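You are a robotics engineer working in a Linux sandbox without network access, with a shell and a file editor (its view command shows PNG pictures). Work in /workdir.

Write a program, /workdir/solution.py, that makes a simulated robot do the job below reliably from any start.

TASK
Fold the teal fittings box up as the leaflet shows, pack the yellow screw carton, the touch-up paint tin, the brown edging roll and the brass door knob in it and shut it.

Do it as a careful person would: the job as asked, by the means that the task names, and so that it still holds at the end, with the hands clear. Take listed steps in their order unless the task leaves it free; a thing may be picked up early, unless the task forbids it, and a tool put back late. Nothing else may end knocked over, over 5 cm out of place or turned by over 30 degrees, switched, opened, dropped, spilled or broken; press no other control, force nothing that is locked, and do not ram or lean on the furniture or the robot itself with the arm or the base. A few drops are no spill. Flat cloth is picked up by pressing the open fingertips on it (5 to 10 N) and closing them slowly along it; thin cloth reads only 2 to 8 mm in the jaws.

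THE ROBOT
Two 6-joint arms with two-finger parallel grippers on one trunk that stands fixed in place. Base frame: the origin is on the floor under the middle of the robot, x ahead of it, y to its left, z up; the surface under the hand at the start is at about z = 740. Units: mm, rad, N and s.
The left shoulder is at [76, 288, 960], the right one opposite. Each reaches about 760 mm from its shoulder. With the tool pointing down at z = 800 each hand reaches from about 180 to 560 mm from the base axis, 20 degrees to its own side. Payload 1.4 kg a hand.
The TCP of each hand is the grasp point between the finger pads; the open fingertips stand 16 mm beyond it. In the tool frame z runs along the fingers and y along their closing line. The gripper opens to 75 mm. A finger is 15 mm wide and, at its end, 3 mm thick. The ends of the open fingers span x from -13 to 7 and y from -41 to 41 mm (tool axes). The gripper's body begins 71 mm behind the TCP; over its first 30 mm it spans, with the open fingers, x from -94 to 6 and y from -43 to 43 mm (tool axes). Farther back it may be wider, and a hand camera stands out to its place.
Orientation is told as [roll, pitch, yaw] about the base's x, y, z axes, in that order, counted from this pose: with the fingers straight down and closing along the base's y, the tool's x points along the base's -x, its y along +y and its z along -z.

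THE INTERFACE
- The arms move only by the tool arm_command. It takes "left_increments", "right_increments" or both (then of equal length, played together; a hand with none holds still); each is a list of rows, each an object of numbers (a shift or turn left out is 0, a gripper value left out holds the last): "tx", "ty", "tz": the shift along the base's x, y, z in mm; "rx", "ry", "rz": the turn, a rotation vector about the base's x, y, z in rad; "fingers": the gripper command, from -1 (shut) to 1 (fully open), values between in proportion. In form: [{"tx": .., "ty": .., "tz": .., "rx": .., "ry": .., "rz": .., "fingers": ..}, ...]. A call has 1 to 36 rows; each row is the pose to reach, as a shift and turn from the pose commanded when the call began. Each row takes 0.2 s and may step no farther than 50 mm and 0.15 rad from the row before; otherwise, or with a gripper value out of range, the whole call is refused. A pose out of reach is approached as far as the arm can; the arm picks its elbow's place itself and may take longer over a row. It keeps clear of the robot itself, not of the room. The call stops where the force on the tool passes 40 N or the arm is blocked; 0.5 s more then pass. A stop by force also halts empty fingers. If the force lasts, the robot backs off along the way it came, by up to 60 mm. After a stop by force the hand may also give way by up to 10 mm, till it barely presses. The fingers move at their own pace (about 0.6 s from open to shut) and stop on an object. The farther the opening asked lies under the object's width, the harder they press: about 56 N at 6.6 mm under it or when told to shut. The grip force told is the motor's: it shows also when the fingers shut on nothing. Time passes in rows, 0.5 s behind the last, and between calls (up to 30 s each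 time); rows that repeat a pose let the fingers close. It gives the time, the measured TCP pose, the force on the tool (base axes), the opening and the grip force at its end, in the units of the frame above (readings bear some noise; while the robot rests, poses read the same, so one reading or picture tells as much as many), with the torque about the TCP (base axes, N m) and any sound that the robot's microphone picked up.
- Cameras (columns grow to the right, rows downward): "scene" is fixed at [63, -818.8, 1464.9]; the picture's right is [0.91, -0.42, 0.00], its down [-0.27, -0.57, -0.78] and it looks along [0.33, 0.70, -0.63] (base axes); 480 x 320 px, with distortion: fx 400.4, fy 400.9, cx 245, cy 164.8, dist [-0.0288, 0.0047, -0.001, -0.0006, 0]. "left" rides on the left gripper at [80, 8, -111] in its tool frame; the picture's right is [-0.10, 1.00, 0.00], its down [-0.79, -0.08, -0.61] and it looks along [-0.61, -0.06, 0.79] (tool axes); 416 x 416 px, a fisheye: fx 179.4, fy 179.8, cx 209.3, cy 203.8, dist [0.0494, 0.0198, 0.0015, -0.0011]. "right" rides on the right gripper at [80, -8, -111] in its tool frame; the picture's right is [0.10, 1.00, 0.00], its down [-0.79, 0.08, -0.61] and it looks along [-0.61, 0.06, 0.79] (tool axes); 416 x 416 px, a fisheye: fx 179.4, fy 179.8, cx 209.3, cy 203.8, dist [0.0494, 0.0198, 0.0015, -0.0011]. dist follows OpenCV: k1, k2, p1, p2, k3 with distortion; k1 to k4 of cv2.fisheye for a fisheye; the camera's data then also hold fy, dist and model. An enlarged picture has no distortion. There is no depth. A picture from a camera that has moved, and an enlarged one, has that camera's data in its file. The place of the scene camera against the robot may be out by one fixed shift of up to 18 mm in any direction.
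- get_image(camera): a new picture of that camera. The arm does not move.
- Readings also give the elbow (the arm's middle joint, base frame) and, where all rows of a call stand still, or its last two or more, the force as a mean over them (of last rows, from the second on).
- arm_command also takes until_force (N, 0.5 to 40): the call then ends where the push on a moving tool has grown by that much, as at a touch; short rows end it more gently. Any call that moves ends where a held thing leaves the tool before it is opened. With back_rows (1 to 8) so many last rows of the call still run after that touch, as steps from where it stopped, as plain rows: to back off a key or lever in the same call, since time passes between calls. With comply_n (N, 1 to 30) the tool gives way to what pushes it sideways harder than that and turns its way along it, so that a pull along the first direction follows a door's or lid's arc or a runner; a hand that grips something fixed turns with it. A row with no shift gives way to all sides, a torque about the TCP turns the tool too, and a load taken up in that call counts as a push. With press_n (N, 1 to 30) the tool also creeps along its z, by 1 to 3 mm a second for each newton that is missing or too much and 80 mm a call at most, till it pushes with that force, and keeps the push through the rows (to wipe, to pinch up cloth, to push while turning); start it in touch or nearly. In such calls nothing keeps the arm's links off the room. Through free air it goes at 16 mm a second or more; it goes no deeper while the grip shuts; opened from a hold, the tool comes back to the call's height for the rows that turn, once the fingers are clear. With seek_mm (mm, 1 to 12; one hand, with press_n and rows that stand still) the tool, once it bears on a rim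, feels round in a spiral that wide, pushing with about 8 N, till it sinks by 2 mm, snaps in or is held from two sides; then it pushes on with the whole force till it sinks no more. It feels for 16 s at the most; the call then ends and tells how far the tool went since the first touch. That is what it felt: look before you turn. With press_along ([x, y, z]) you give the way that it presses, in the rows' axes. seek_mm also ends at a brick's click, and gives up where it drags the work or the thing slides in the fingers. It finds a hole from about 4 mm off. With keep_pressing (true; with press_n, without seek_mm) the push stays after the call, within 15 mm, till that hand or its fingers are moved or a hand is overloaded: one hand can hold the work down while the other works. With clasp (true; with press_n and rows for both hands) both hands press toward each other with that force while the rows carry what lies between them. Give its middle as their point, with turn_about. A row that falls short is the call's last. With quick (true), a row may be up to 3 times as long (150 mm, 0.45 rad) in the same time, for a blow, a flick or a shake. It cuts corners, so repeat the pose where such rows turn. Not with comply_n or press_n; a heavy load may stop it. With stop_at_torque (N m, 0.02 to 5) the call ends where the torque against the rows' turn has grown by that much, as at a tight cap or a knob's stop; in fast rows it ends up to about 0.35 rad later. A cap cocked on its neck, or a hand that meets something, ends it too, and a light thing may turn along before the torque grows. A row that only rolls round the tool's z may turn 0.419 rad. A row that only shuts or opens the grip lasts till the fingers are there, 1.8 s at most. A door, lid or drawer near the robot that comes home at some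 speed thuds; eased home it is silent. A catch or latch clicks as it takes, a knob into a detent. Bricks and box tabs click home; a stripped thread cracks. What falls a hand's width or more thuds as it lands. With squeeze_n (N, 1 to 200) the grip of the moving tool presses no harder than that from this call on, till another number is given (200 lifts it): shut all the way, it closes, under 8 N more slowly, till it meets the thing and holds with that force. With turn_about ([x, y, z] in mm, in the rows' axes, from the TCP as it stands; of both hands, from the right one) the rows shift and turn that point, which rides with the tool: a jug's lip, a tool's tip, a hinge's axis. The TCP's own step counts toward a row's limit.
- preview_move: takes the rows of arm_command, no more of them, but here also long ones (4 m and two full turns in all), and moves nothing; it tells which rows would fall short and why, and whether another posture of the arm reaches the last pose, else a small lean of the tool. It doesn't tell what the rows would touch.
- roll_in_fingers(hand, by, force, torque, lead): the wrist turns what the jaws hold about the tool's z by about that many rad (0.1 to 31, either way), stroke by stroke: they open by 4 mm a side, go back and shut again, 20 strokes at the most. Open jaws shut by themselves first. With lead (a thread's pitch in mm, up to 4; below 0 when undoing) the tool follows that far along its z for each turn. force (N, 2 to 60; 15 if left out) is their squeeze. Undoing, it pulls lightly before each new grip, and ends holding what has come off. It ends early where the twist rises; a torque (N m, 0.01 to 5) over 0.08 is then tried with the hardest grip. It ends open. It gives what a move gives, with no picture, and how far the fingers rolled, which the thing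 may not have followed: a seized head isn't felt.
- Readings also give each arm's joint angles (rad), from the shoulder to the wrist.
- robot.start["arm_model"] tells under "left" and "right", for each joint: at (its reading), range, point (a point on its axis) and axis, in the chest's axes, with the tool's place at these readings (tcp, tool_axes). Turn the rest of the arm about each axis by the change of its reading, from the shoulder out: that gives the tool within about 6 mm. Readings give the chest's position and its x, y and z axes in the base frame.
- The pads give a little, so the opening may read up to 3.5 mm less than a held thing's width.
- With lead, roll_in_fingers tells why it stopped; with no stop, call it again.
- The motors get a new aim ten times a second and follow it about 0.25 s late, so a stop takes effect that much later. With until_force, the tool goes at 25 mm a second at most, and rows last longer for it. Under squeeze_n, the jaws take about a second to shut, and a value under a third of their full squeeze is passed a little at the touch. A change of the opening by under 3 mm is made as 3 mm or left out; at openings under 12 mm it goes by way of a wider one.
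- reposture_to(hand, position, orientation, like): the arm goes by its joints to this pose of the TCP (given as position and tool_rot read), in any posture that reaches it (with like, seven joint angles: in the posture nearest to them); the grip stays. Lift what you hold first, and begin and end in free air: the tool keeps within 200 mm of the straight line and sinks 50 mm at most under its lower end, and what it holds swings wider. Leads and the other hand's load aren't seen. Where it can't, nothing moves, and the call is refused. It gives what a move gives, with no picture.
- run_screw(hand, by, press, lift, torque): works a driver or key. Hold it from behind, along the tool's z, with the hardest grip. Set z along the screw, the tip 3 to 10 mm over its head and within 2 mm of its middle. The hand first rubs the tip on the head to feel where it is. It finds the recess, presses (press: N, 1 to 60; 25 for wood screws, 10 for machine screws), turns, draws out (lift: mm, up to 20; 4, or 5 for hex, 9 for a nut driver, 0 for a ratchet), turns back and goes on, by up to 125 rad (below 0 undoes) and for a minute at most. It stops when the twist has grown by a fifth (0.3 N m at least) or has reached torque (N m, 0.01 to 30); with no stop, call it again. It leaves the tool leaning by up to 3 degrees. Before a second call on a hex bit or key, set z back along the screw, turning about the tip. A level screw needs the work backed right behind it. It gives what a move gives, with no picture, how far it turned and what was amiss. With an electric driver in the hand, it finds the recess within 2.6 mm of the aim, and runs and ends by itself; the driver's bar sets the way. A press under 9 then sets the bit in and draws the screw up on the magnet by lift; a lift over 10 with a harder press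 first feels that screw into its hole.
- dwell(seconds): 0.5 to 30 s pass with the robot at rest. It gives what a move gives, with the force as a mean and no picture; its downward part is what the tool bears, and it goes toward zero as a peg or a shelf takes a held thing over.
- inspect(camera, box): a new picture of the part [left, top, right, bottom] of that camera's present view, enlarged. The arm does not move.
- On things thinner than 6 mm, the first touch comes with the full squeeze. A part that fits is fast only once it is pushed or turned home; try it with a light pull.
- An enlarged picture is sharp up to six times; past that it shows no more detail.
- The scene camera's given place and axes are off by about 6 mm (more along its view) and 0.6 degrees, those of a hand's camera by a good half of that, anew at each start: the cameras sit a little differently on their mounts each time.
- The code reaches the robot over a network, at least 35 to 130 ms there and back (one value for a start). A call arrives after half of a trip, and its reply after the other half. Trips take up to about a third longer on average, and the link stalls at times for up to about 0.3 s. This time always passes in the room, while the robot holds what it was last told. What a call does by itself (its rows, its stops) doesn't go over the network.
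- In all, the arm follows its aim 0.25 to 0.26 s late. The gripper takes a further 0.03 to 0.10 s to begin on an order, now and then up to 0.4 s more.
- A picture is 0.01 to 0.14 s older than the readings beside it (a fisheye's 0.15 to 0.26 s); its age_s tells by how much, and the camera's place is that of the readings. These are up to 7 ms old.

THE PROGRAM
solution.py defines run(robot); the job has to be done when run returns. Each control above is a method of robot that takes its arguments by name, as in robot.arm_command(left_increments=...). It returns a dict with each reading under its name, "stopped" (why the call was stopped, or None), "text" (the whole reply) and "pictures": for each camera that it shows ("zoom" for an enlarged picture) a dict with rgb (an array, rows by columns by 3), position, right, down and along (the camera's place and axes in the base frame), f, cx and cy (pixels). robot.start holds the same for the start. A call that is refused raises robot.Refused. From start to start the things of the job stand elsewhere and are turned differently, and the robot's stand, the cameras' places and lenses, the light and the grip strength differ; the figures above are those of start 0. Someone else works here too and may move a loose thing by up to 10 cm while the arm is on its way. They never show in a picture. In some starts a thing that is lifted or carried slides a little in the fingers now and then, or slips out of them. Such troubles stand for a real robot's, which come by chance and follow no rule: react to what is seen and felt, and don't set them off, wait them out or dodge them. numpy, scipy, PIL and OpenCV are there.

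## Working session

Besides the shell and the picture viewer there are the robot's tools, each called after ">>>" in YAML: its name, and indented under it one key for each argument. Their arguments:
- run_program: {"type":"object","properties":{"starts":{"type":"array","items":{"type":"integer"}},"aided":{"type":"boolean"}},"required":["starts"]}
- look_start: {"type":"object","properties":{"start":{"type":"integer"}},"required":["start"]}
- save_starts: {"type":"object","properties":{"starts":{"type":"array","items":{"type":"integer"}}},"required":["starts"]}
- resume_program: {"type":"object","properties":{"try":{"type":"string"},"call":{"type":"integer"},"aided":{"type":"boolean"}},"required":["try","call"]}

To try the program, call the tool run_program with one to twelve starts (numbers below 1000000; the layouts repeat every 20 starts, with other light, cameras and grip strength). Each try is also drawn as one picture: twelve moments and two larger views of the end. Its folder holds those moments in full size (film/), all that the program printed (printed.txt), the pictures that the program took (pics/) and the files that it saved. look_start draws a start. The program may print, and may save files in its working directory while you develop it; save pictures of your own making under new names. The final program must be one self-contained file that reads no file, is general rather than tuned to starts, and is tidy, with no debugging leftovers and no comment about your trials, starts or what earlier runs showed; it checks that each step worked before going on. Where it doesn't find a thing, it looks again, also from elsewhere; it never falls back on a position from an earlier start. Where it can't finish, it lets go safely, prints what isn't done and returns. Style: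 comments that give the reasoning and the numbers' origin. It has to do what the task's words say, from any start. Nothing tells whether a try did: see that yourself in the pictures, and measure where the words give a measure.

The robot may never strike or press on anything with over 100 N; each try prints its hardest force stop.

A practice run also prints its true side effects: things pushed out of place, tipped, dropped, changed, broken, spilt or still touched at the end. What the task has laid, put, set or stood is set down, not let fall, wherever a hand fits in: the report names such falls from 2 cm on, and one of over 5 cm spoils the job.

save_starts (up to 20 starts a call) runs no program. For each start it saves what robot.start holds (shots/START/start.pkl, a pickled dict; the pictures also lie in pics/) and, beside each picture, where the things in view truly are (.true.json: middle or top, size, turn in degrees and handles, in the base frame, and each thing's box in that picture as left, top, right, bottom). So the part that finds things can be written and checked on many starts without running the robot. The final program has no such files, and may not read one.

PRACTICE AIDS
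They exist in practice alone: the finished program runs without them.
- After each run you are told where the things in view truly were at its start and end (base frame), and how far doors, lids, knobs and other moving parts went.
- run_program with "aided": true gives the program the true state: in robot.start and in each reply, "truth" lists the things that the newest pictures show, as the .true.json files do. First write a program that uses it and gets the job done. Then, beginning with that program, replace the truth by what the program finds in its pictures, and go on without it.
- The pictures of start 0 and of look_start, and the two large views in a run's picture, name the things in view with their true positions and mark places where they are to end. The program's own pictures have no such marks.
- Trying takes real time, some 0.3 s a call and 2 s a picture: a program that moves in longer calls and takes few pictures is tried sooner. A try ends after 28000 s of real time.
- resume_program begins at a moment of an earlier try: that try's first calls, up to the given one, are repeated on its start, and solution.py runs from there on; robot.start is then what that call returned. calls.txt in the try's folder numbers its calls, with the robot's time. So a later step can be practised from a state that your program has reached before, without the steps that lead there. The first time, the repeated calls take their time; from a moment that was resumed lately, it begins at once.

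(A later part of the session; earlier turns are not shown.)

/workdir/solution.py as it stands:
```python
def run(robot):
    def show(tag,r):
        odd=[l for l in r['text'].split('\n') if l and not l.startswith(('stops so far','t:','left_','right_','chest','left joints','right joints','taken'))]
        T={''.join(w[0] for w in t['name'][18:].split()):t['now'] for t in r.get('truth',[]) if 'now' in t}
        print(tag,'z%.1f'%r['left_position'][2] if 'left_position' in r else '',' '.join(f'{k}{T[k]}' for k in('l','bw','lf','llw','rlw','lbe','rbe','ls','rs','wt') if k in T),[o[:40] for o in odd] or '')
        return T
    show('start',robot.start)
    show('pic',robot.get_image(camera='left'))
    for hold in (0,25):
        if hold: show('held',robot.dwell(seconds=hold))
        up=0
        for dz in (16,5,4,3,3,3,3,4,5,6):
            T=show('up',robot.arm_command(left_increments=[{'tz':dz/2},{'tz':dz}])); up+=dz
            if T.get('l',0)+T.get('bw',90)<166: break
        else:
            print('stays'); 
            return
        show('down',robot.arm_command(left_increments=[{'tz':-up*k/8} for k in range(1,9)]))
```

```bash
cd /workdir; ls; wc -l src/*; cat src/build.sh
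```

```text
__pycache__
dev
pics
runs
shots
solution.py
src
start0
     2 src/build.sh
   112 src/p1_base.py
   210 src/p2_arm.py
   131 src/p3_box.py
   319 src/p4_eyes.py
   206 src/p5_room.py
   224 src/p6_worker.py
   289 src/p7_moves.py
   579 src/p8_job.py
  2072 total
# sh src/build.sh            -> the final program;  sh src/build.sh "override=True" -> with the dev harness
cd /workdir; cat src/p*.py > solution.py; [ $# -gt 0 ] && { cat dev/devlog.py; echo "CFG.update(dict($1))"; } >> solution.py; python3 -m py_compile solution.py
```

```bash
cd /workdir; cat src/p8_job.py
```

```text
# ---------------------------------------------------------------- the job

COMFORT = 4                                 # mm of margin with which a move is made without more ado
CARD_IN_JAWS = (0.9, 5)                     # the pads give, so 3 mm of card reads about 2
THING_SQUEEZE, PINCH_SQUEEZE = 25, 18
EMPTY_BELOW = 10                            # the fingers' reading with no thing between them
INSIDE = (62, 85)                           # how far from the box's middle (u, v) a thing's middle can lie in it


def pressing(newtons):
    return 0, 0, -newtons


class Job(Worker):
    def __init__(self, robot):
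        super().__init__(robot)
        self.holds = {}                     # side: the part of the box that this hand holds
        self.carried = None                 # the arm, the thing's name and the grip on it
        self.packed = []
        self.locked = self.wing_caught = False

    # ------------------------------------------------------------ trying, and trying again

    def until(self, what, done, step, tries):
        """Repeat a step, which goes by what was last seen, until it has worked."""
        upset = False
        for _ in range(tries):
            try:
                if upset:
                    self.recover()
                    upset = False
                if done():
                    return
                step()
            except Trouble as trouble:
                print(f'{what}: {trouble}')
                self.room.barred += trouble.barred
                upset = True
        if upset or not done():
            raise GiveUp(what)

    def release_all(self):
        """Stop pushing, put back what is carried, open the fingers and draw the hands out."""
        if self.carried:
            arm, name, grip = self.carried
            self.motion.call('dwell', seconds=1)        # if it has slipped out, the fingers need that long to meet
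            if arm.width > EMPTY_BELOW:
                pose = table_pose(*self.room.things[name]) @ grip
                self.travel(arm, raised(pose, 65))
                self.put(pose, 75)
            else:
                del self.room.things[name]
            self.carried = None
        self.holds.clear()
        for arm in self.arms.values():
            tip, gap = arm.tip(), min(arm.width + 20, 75)
            if tip[2, 3] < TABLE + 100 or arm.width < 70:
                away = max(backed(tip, 35), raised(tip, 35), key=lambda pose: min(self.room.clearance(arm.side, pose, gap), 0))
                self.move(arm, [Way(tip), Way(raised(tip, 3), gap), Way(raised(tip, 3)), Way(away)], step=12, squeeze=200)
        for arm in self.arms.values():
            self.rest(arm)

    def recover(self):
        self.release_all()
        self.find_box()

    def best(self, choices, beside=None):
        """The arm and the choice of the best option; a hand that isn't needed makes way."""
        option, rating = self.choose(choices, beside=beside)
        if rating < -15:
            raise Trouble('there is no room for the hand')
        if beside is None:
            self.rest(self.arms[-option.side])
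        return self.arms[option.side], option.choice

    # ------------------------------------------------------------ holding and moving the box

    def grip_card(self, arm, pose):
        self.move(arm, self.way(pose, 0), step=5, hold=4)
        if not CARD_IN_JAWS[0] < arm.width < CARD_IN_JAWS[1]:
            raise Trouble(f'the {arm.name} fingers read {arm.width:.1f} mm, not a card')

    def let_go(self, arm):
        self.holds.pop(arm.side, None)
        pose = arm.aim()
        self.move(arm, [Way(pose, 24), Way(pose), Way(backed(pose, 30)), Way(backed(pose, 60), 75)], step=16)

    def travel(self, arm, goal, gap=None):
        if arm.side in self.holds:
            self.let_go(arm)
        super().travel(arm, goal, gap)

    def take_hold(self, choices):
        arm, (part, grip) = self.best(choices)
        self.hover(arm, backed(grip, 38), 40)
        self.move(arm, self.way(grip), step=13)
        self.grip_card(arm, grip)
        self.holds[arm.side] = part

    def hold_side(self, side):
        """Have a hand keep the box still by the side next to it."""
        if self.holds.get(side) != SIDE_NEXT_TO[side]:
            self.take_hold(handle_options([SIDE_NEXT_TO[side]], self.box.angles, [side]))
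        return self.arms[side]

    def comfort(self, needs, places):
        """At each place, how well the worst served need is served by its best option."""
        worst = np.full(len(places), float(AMPLE))
        for need in needs:
            best = np.full(len(places), -200.0)
            for option in sorted(need, key=lambda option: option.cost - option.free):
                # Only where it might do better than the options before it, and it would matter.
                open_ = best < np.minimum(worst, option.free - option.cost) - 1
                if open_.any():
                    best[open_] = np.maximum(best[open_], self.rate(option, np.array(places)[open_], self.room.things))
            worst = np.minimum(worst, best)
        return worst

    def bring(self, nominal, needs, ahead=(), holder=None):
        """Unless the needs are met where the box is, carry it to where they are, and if possible those ahead too.

        A holder is the side of the hand that will have to hold the box there; if it can, it also carries it."""
        if holder:
            needs = needs + [handle_options([SIDE_NEXT_TO[holder]], self.box.angles, [holder])]
        raised_sides = [part for part in SIDES if self.box.angles[part] > SHALLOW_BELOW]
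        for _ in range(3):
            start = self.box.place
            comfort = self.comfort(needs, [start])[0]
            if comfort >= COMFORT or not raised_sides:
                return
            places, card = nominal + PLACE_STEPS, card_points(self.box.angles)[::3]
            stations = [start[None], (start + places) / 2, places]
            handles = handle_options(raised_sides, self.box.angles)
            carrying = np.array([np.min(np.broadcast_arrays(*[self.rate(option, at, self.room.things) for at in stations]), 0)
                                 for option in handles])
            now, midway, there = (self.room.distance(apply(table_pose(*at.T), card), self.room.things).min(1) - 10
                                  for at in stations)
            # The base's middle stays 5 cm inside the table's edge; the lid's weight lies farther in.
            margins = np.min([self.comfort(needs, places), carrying.max(0) + 5, there, midway - min(now[0] - 12, 0),
                              self.room.inside_edge(places) - 45], 0)
            later = np.clip(self.comfort(ahead, places), -8, 12) if ahead else 0
            best = np.argmax(2 * np.minimum(margins, 10) + later - norm(PLACE_STEPS * [1, 1, 3]) / 20)
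            if margins[best] < comfort + 2:
                return
            wanted = [option.side == holder and option.choice[0] == SIDE_NEXT_TO[holder] for option in handles]
            option = handles[np.argmax(carrying[:, best] + 12 * np.array(wanted))]
            self.take_hold([option])
            path = np.linspace(self.box.place, places[best], 8)
            self.move(self.arms[option.side], [Way(pose) for pose in table_pose(*path.T) @ option.choice[1]],
                      step=16, turn=4, hold=1)
            self.eyes.expect_place(places[best], 8)
            self.look()

    # ------------------------------------------------------------ folding

    def working_on(self, part, result):
        """From here on the crease may be anywhere; the next look decides."""
        self.loose = Loose([part], np.arange(-3, 106, 3))
        self.eyes.expect(part, result, 5)

    def prise(self, part, arm, flip, tilt):
        def pose(roll, gap=75):
            return prise_pose(part, flip, tilt, roll, gap)

        level = -2.3                        # the outer finger stands a card's thickness lower
        # An edge that lies on the table slips off past 17 degrees; once the finger gets under it, it stays.
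        rolls, result = ((17,), 6) if self.box.angles[part] < 3.5 else ((12, 24), 16)
        self.hover(arm, raised(pose(level), 45), 75)
        self.move(arm, self.way(raised(pose(level), 12)))
        self.motion.settle(arm)
        self.working_on(part, result)
        self.move(arm, [self.way(pose(level)), self.way(pose(level), None, pressing(13))], step=6)
        self.move(arm, self.way(pose(level, 68), 0, pressing(19)), hold=5, squeeze=13)
        for roll in rolls:
            self.move(arm, self.way(pose(roll, arm.width - 1), None, pressing(19)), turn=3.5)
        eased = raised(arm.tip(), 6)
        self.move(arm, [Way(eased, 75), Way(eased), self.way(raised(pose(0), 60))], squeeze=200)

    def fold(self, part, arm, *choice):
        self.hover(arm, fold_plan(part, self.box.angles[part], *choice)[1][0], GRIP_GAP)
        radius, way_in, (start, top, end) = fold_plan(part, self.box.angles[part], *choice)

        def grip(angle):
            return face_grip(part, FLAT, angle, radius, *choice)

        self.move(arm, self.way(way_in[1]))
        self.motion.settle(arm)
        self.working_on(part, 0.64 * (top - 12))
        self.move(arm, self.way(way_in[2]), step=7)
        self.crease(arm, grip, start, top, end, (top == OVERFOLD) * (WING_SECONDS if 'wing' in part else HOLD_SECONDS))

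    def crease(self, arm, grip, start, top, end, seconds):
        """Grip, fold, hold, and go back to about where the crease will stay before letting go."""
        self.grip_card(arm, grip(start))
        self.move(arm, self.ways(grip(sweep(start, top, 6))), step=15)
        if seconds:
            self.motion.call('dwell', seconds=seconds)
        self.move(arm, self.ways(grip(sweep(top, end, 6))), step=15)
        self.let_go(arm)

    def work_ahead(self, parts):
        """The needs of the steps that are left for these parts."""
        return [panel_options(part, {**self.box.angles, part: angle}) for part in parts for angle in (0, 17, 46)
                if angle > self.box.angles[part] - 10]

    def raise_panel(self, part, nominal, group):
        """One more step toward upright, for a side, a wing or the flap."""
        self.bring(nominal, [panel_options(part, self.box.angles)], self.work_ahead(group))
        step = self.prise if self.box.angles[part] < PRISE_BELOW else self.fold
        arm, choice = self.best(panel_options(part, self.box.angles))
        step(part, arm, *choice)
        self.look()

    def fold_ear(self, part, side):
        self.bring(EARS_PLACE[side], [ear_options(ear, self.box.angles, side) for ear in EARS[side]
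                                      if not self.is_folded(ear)], holder=-side)
        holder = self.hold_side(-side)
        arm, (flip, tilt, start) = self.best(ear_options(part, self.box.angles, side), holder.aim())

        def grip(angle):
            return ear_grip(part, self.box.angles, angle, flip, tilt)

        def entry():
            return make_pose(grip(start)[:3, :3], grip(self.box.angles[part])[:3, 3])

        self.hover(arm, backed(entry(), 38), 44)
        self.move(arm, self.way(entry()), step=12)
        self.working_on(part, SQUARE)
        self.crease(arm, grip, start, OVERFOLD, 88, HOLD_SECONDS)
        self.look(4)

    def is_folded(self, part):
        return self.box.angles[part] >= DONE_FROM

    def total(self, parts):
        return sum(self.box.angles[part] for part in parts)

    def working_on_front(self, result):
        self.loose = Loose(FRONT, [(wall, top, inner) for wall in range(0, 91, 10)
                                   for top, inner in ((0, 0), (8, 12), (12, 28), (18, 45), (25, 65), (45, 72))])
        for part, angle in front_angles(result).items():
            self.eyes.expect(part, angle, 5)

    def curl_front(self):
        """Give the front's three creases enough of a set for a finger to get under the inner wall."""
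        self.bring(FRONT_PLACE, [curl_options(self.box.angles)] + locking_needs(), holder=LEFT)
        holder = self.hold_side(LEFT)
        level = holder.aim()
        arm, choice = self.best(curl_options(self.box.angles), level)
        self.hover(arm, curl_entry(self.box.angles, *choice)[0], CURL_GAP)
        _, between, touching = curl_entry(self.box.angles, *choice)
        self.working_on_front(CURL_END)
        self.move(holder, Way(self.box.pose @ TIPPED @ np.linalg.inv(self.box.pose) @ level), step=8, turn=2.5, hold=1)
        self.move(arm, self.ways([between, touching]), step=10)
        self.motion.move({arm: self.way(curl_grip(CURL_START, *choice), 7), holder: Way(level)}, step=4, turn=2)
        self.crease(arm, lambda numbers: curl_grip(numbers, *choice), CURL_START, CURL_TOP, CURL_END, HOLD_SECONDS)
        self.look()

    def press(self, arm, pose, newtons):
        self.hover(arm, raised(pose, 25), 0)
        self.move(arm, self.way(raised(pose, 8)), step=10)
        self.motion.settle(arm)
        self.move(arm, [self.way(pose), self.way(pose, None, pressing(newtons))], step=8, hold=1)

    def lift_off(self, arm):
        tip = arm.tip()
        self.move(arm, [Way(tip), Way(raised(tip, 70))], step=20)

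    def roll_front(self, arm):
        """Roll the inner wall over and pinch it to the front wall."""
        rolling = rolling_ways(self.box.angles)
        first, gap, _ = rolling[0]
        beside = shift(-7 if gap else -18, 0, 3) @ first
        self.hover(arm, backed(beside, 40), gap)
        self.move(arm, self.way(beside), step=15)
        self.working_on_front((50, 12, 45))
        self.move(arm, [self.way(*way) for way in rolling], step=10)
        # The arm is soft, so the opening goes by the height that the fingers have truly got down to.
        for newtons in np.arange(3, 21, 2):
            height = min(arm.tip()[2, 3] - TABLE, 56)
            if height < PINCH_HEIGHT + 4:
                break
            gap = straddling_gap(height - 6)
            self.move(arm, self.way(straddle(height - 6, gap), gap, pressing(newtons)), step=6)
        self.move(arm, [self.way(straddle(height, gap), gap, (3, 0, -5)) for gap in (30, 24, 19, 15)])
        self.move(arm, self.way(straddle(height, 10), 0), hold=4, squeeze=PINCH_SQUEEZE)
        if not 7 < arm.width < 18:
            raise Trouble(f'the fingers read {arm.width:.1f} mm, not the double wall')
        self.working_on_front((90, 55, 122))
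        for part in SIDES + [ears[0] for ears in EARS.values()]:
            self.eyes.expect(part, 89, 2)

    def lock_front(self):
        """While one hand pinches the double wall, the other pushes its top down till the tabs click into their slots."""
        left, right = self.arms[LEFT], self.arms[RIGHT]
        self.bring(FRONT_PLACE, locking_needs())
        self.rest(right)
        self.press(left, BASE_PRESS, 12)
        self.roll_front(right)
        clicks, pinch = self.motion.clicks, right.aim()
        # The pinch's friction holds the wall up, so it drops as the fingers open.  Should the tabs
        # swing past their slots, the wall's top has at least been bent further for the next time.
        for aside in (0, 0, 3, -3):
            self.move(right, Way(pinch, 0), hold=3, squeeze=PINCH_SQUEEZE)
            self.lift_off(left)
            self.press(left, shift(aside, 0, 0) @ WALL_PRESS, 24)
            self.move(right, Way(pinch, 15), hold=2)
            if self.motion.clicks > clicks:
                break
        self.move(right, [Way(pinch, 30), Way(pinch), Way(raised(pinch, 70))], squeeze=200)
        self.lift_off(left)
        self.locked = self.motion.clicks > clicks
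        if self.locked:
            self.loose, self.eyes.rigid = NONE_LOOSE, list(LOCKED)
            for part, angle in LOCKED.items():
                self.eyes.expect(part, angle, 0.3)
        self.look()

    def form_front(self):
        if self.total(FRONT) < 110 and apply(panel_frame('inner wall', self.box.angles), [-178.7, 0, 0])[2] < 42:
            self.curl_front()
        else:
            self.lock_front()

    def working_on_back(self, lid_angles):
        self.loose = Loose(BACK, list(itertools.product(range(0, 91, 9), lid_angles)))

    def raise_back(self):
        self.bring(CLOSING_PLACE, [back_options(self.box.angles)], holder=RIGHT)
        holder = self.hold_side(RIGHT)
        arm, choice = self.best(back_options(self.box.angles), holder.aim())
        entry = face_grip('left wing', self.box.angles, self.box.angles['left wing'], 20, *choice)
        self.hover(arm, backed(entry, 40), 30)
        self.move(arm, self.way(entry), step=12)
        self.working_on_back((0, 10, 20, 30))
        self.crease(arm, lambda total: back_grip(self.box.angles, total, *choice), self.total(BACK), BACK_LIFT, 35, HOLD_SECONDS)
        for part in BACK:
            self.eyes.expect(part, 16, 5)
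        self.look()

    def shut(self):
        """One hand pushes the lid.  The other first keeps the box from sliding, then tucks the flap in past the wall."""
        left, right = self.arms[LEFT], self.arms[RIGHT]
        if self.wing_caught:
            for side in BOTH:
                self.hold_side(side)
            self.wing_caught = False
        self.bring(CLOSING_PLACE, shutting_needs(self.box.angles))
        self.rest(left)
        self.hover(right, shift(-15, 0, 30) @ BACKSTOP, 0)
        self.move(right, self.ways([shift(-10, 0, 0) @ BACKSTOP, BACKSTOP]), step=10)
        start, angles = self.total(BACK), self.box.angles
        self.hover(left, shift(15, 0, 0) @ lid_push(start, angles), 0)

        def lid(total, push=NO_PUSH):
            return self.way(lid_push(total, angles), None, push)

        self.working_on_back(range(0, 91, 10))
        self.move(left, [lid(total) for total in sweep(start, 150, 6)], step=15)
        if norm(left.lag()) > 16:
            self.move(left, [lid(total) for total in sweep(150, 60, 6)], step=15)
            self.wing_caught = True
            raise Trouble('a wing is caught on the side')
        for part, angle in zip(BACK, (89, 58)):
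            self.eyes.expect(part, angle, 4)
        self.move(right, self.ways([shift(-15, 0, 0) @ BACKSTOP, flap_push(-110, 85)]), step=15, hold=1)
        self.glance(right)
        self.motion.move({left: lid(159), right: self.way(flap_push(-92, 76))}, step=12)
        for arm in (left, right):
            self.motion.settle(arm)
        self.move(right, self.way(flap_push(-59, 76)), step=6)
        self.motion.move({left: lid(171), right: self.way(flap_push(-63, 62))}, step=3)
        if left.lag()[2] > 8:
            raise Trouble('the flap is caught on the wall')
        self.move(right, self.ways([flap_push(-90, 70), flap_push(-110, 110)]), step=15)
        self.move(left, [lid(180), lid(180, pressing(6))], step=5)
        self.lift_off(left)
        for part in BACK:
            self.eyes.expect(part, 90, 2)
        for arm in (right, left):
            self.rest(arm)
        self.look()

    # ------------------------------------------------------------ the things

    def spot_things(self, views):
        """Look all over the table for the things whose place isn't known."""
        points = ground(MAP_X, MAP_Y, 0)
        allowed = (self.room.distance(points) > 15) & (self.room.inside_edge(points) > 0)
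        if self.locked:
            card = np.ones(allowed.shape, np.uint8)
            card[cell_of(self.box.points())] = 0
            allowed &= CELL * distance_transform_edt(card) > 12
        for name, thing in THINGS.items():
            if name not in self.room.things and name not in self.packed:
                place = spot(thing, views, allowed & (self.room.distance(points, self.room.things) > 6))
                if place is not None:
                    self.room.things[name] = place

    def slot_place(self, name):
        return np.array([*apply(self.box.pose, [*THINGS[name].slot, 0])[:2], self.box.place[2] + 90])

    def is_inside(self, place):
        return self.locked and (abs(apply(np.linalg.inv(self.box.pose), [*place[:2], TABLE])[:2]) < INSIDE).all()

    def sighting(self, name, view, near):
        """How clearly the thing shows near a place (1 is just enough), and where."""
        thing = THINGS[name]
        mark, floor = (thing.boxed, CARD) if self.is_inside(near) else (thing.near, 0)
        place, contrast = pinpoint(mark, view, near, floor)
        place[2] = near[2] + (place[2] - near[2] + 90) % 180 - 90
        return contrast / mark.least, place

    def locate(self, name, arm, near):
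        """Make sure by a picture from this hand that the thing is near a place."""
        view = self.picture(arm)
        self.eyes.admit([view])
        clearness, place = self.sighting(name, view, near)
        self.room.things.pop(name, None)
        if clearness < 1:
            raise Trouble('it is not where it should be')
        self.room.things[name] = place
        return place

    def find_thing(self, name):
        """Look into the box and over the table, with one hand and then with the other as well."""
        views = []
        for arm in sorted(self.arms.values(), key=lambda arm: -arm.side * THINGS[name].slot[1]):
            self.rest(self.other(arm))
            if self.locked:
                self.travel(arm, self.view_pose(arm, apply(self.box.pose, [0, 0, 20])), 75)
                view = self.picture(arm)
                self.eyes.track([view], 5)
                for clearness, place in sorted((self.sighting(name, view, self.slot_place(other)) for other in THINGS),
                                               key=lambda found: -found[0]):
                    if clearness > 1 and self.is_inside(place) and all(
                            norm((place - self.slot_place(other))[:2]) > 30 for other in self.packed):
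                        self.room.things[name] = place
                        return
            views += self.tour(arm, HIGH_VIEWS)
            self.eyes.admit(views)
            self.spot_things(views)
            if name in self.room.things:
                return
        raise Trouble('it is not to be seen')

    def others(self, name):
        return [other for other in self.room.things if other != name]

    def pick_choices(self, name, packing):
        card = apply(np.linalg.inv(table_pose(*self.room.things[name])), self.box.points())
        return pick_options(THINGS[name], card, packing)

    def packing_grip(self, name):
        return self.choose(self.pick_choices(name, True), self.room.things[name], things=self.others(name))

    def pick(self, name, option):
        arm, (grip, width), expected = self.arms[option.side], option.choice, self.room.things[name]
        self.rest(self.other(arm))
        self.travel(arm, table_pose(*expected) @ raised(grip, 65), option.gap)
        place = self.locate(name, arm, expected)
        if norm((place - expected)[:2]) > 22:
            raise Trouble('it has been moved')
        pose = table_pose(*place) @ grip
        self.move(arm, Way(raised(pose, 32)))
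        self.motion.settle(arm)
        self.move(arm, Way(pose), step=12)
        self.move(arm, Way(pose, 0), hold=6, squeeze=THING_SQUEEZE)
        # A thing that has fallen on its side is narrower, and still fits under the lid.
        if not EMPTY_BELOW < arm.width < width + 4:
            raise Trouble(f'the fingers read {arm.width:.1f} mm, not its width')
        self.carried = arm, name, grip

    def put(self, pose, gap):
        """Set the carried thing down from right over its place, and take the hand away upward."""
        arm = self.carried[0]
        self.motion.settle(arm)
        self.move(arm, Way(pose), step=8, hold=1)
        if arm.width < EMPTY_BELOW:
            raise Trouble('it has slipped out of the fingers')
        self.carried = None
        self.move(arm, [Way(pose, gap), Way(pose), Way(pose), Way(raised(pose, 50)), Way(raised(pose, 70), 75)],
                  step=12, squeeze=200)

    def is_parked(self, name):
        if name not in self.room.things:
            return False
        return abs(self.room.things[name][1]) > 360 and self.packing_grip(name)[1] > COMFORT

    def parking_plan(self, name, option):
        """The score of the best parking spot for this grip, the grip and the spot."""
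        start, others = self.room.things[name], self.others(name)
        spots = ground(np.arange(340, 521, 20), np.arange(400, 521, 20) * option.side, 0).reshape(-1, 3)
        # The thing is set down with the fingers facing away from the arm's foot, as is easiest to take it again.
        facing = np.arctan2(-option.choice.pose[1, 0], -option.choice.pose[0, 0])
        turn = np.degrees(np.arctan2(spots[:, 1] - FOOT * option.side, spots[:, 0] - 60) - facing) - start[2]
        spots[:, 2] = start[2] + (turn + 180) % 360 - 180
        paths = np.linspace(start, spots, 7)
        margins = np.min([self.rate(option, paths.reshape(-1, 3)).reshape(7, -1).min(0),
                          self.rate(option, [start], others).repeat(len(spots)), self.room.inside_edge(spots) - 50,
                          self.room.distance(spots, others) - 65, self.room.bare[cell_of(spots)] - 25], 0)
        scores = np.minimum(margins, 15) - norm(spots[:, :2] - start[:2]) / 25
        return scores.max(), option, spots[scores.argmax()]

    def park(self, name):
        """The box needs the middle of the table, so the thing waits at the side; it is carried as low as it can be."""
        if name not in self.room.things:
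            return self.find_thing(name)
        start, others = self.room.things[name], self.others(name)
        choices = [option for option in self.pick_choices(name, False) if self.rate(option, [start], others)[0] > -20]
        if not choices:
            raise Trouble('it is out of reach')
        _, option, goal = max((self.parking_plan(name, option) for option in choices), key=lambda plan: plan[0])
        arm, grip = self.arms[option.side], option.choice.pose
        self.pick(name, option)
        path, card = np.linspace(self.room.things[name], goal, 12), self.box.points()
        crossed = card[norm(card[:, None, :2] - path[:, :2]).min(1) < 40, 2].max(initial=TABLE) - TABLE
        height = max(crossed + 9, 9 if self.room.distance(path[1:], others).min() > 45 else 42)
        self.move(arm, [Way(pose) for pose in raised(table_pose(*path.T) @ grip, height)], step=20)
        self.put(table_pose(*goal) @ grip, 75)
        self.locate(name, arm, goal)

    def pack(self, name):
        if name not in self.room.things:
            return self.find_thing(name)
        thing, (option, rating) = THINGS[name], self.packing_grip(name)
        place = self.room.things[name]
        # A thing that has fallen into the box is left there if it lies in its place or can't be got at.
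        if not self.is_inside(place) or (norm((place - self.slot_place(name))[:2]) > 10 and rating > -10):
            if rating < -10:
                return self.park(name)
            slots = slot_options(thing, self.box.angles, option.side)
            self.bring(CLOSING_PLACE, [slots])
            arm, slot = self.best(slots)
            self.pick(name, option)
            self.hover(arm, raised(slot, 62), None)
            self.put(self.box.pose @ slot, thing.width + 9)
            self.locate(name, arm, self.slot_place(name))
        del self.room.things[name]
        self.packed.append(name)

    # ------------------------------------------------------------ all of it

    def steps(self):
        """What is to be done, in order: its name, the test that it is done, a step toward it and how many steps it may take."""
        yield 'finding the box', lambda: self.room.charted, lambda: self.spot_things(self.survey()), 3
        for name in THINGS:
            yield f'moving the {name} aside', partial(self.is_parked, name), partial(self.park, name), 5
        # The first side has to be raised where the blank lies; from then on it is a handle.
        for part in sorted(SIDES, key=lambda part: -self.choose(prise_options(part, FLAT))[1]):
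            yield f'folding the {part} up', partial(self.is_folded, part), \
                partial(self.raise_panel, part, SIDES_PLACE, SIDES), 14
        for side in BOTH:
            for part in EARS[side]:
                yield f'folding the {part} in', partial(self.is_folded, part), partial(self.fold_ear, part, side), 5
        yield 'locking the front wall', lambda: self.locked, self.form_front, 8
        for part in LID_FLAPS:
            yield f'folding the {part} in', partial(self.is_folded, part), \
                partial(self.raise_panel, part, LID_PLACE, LID_FLAPS), 14
        yield 'raising the back wall', lambda: self.total(BACK) >= 13, self.raise_back, 4
        for name in THINGS:
            yield f'packing the {name}', lambda name=name: name in self.packed, partial(self.pack, name), 6
        yield 'shutting the lid', lambda: self.total(BACK) >= 173, self.shut, 5


def run(robot):
    job = Job(robot)
    steps = job.steps()
    try:
        for step in steps:
            job.until(*step)
        print('The box is folded, packed and shut.')
    except GiveUp as step:
        print('Not done:', ', '.join([str(step)] + [name for name, *_ in steps]))
    for _ in range(3):
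        try:
            return job.release_all()
        except Trouble as trouble:
            print(f'letting go: {trouble}')
```

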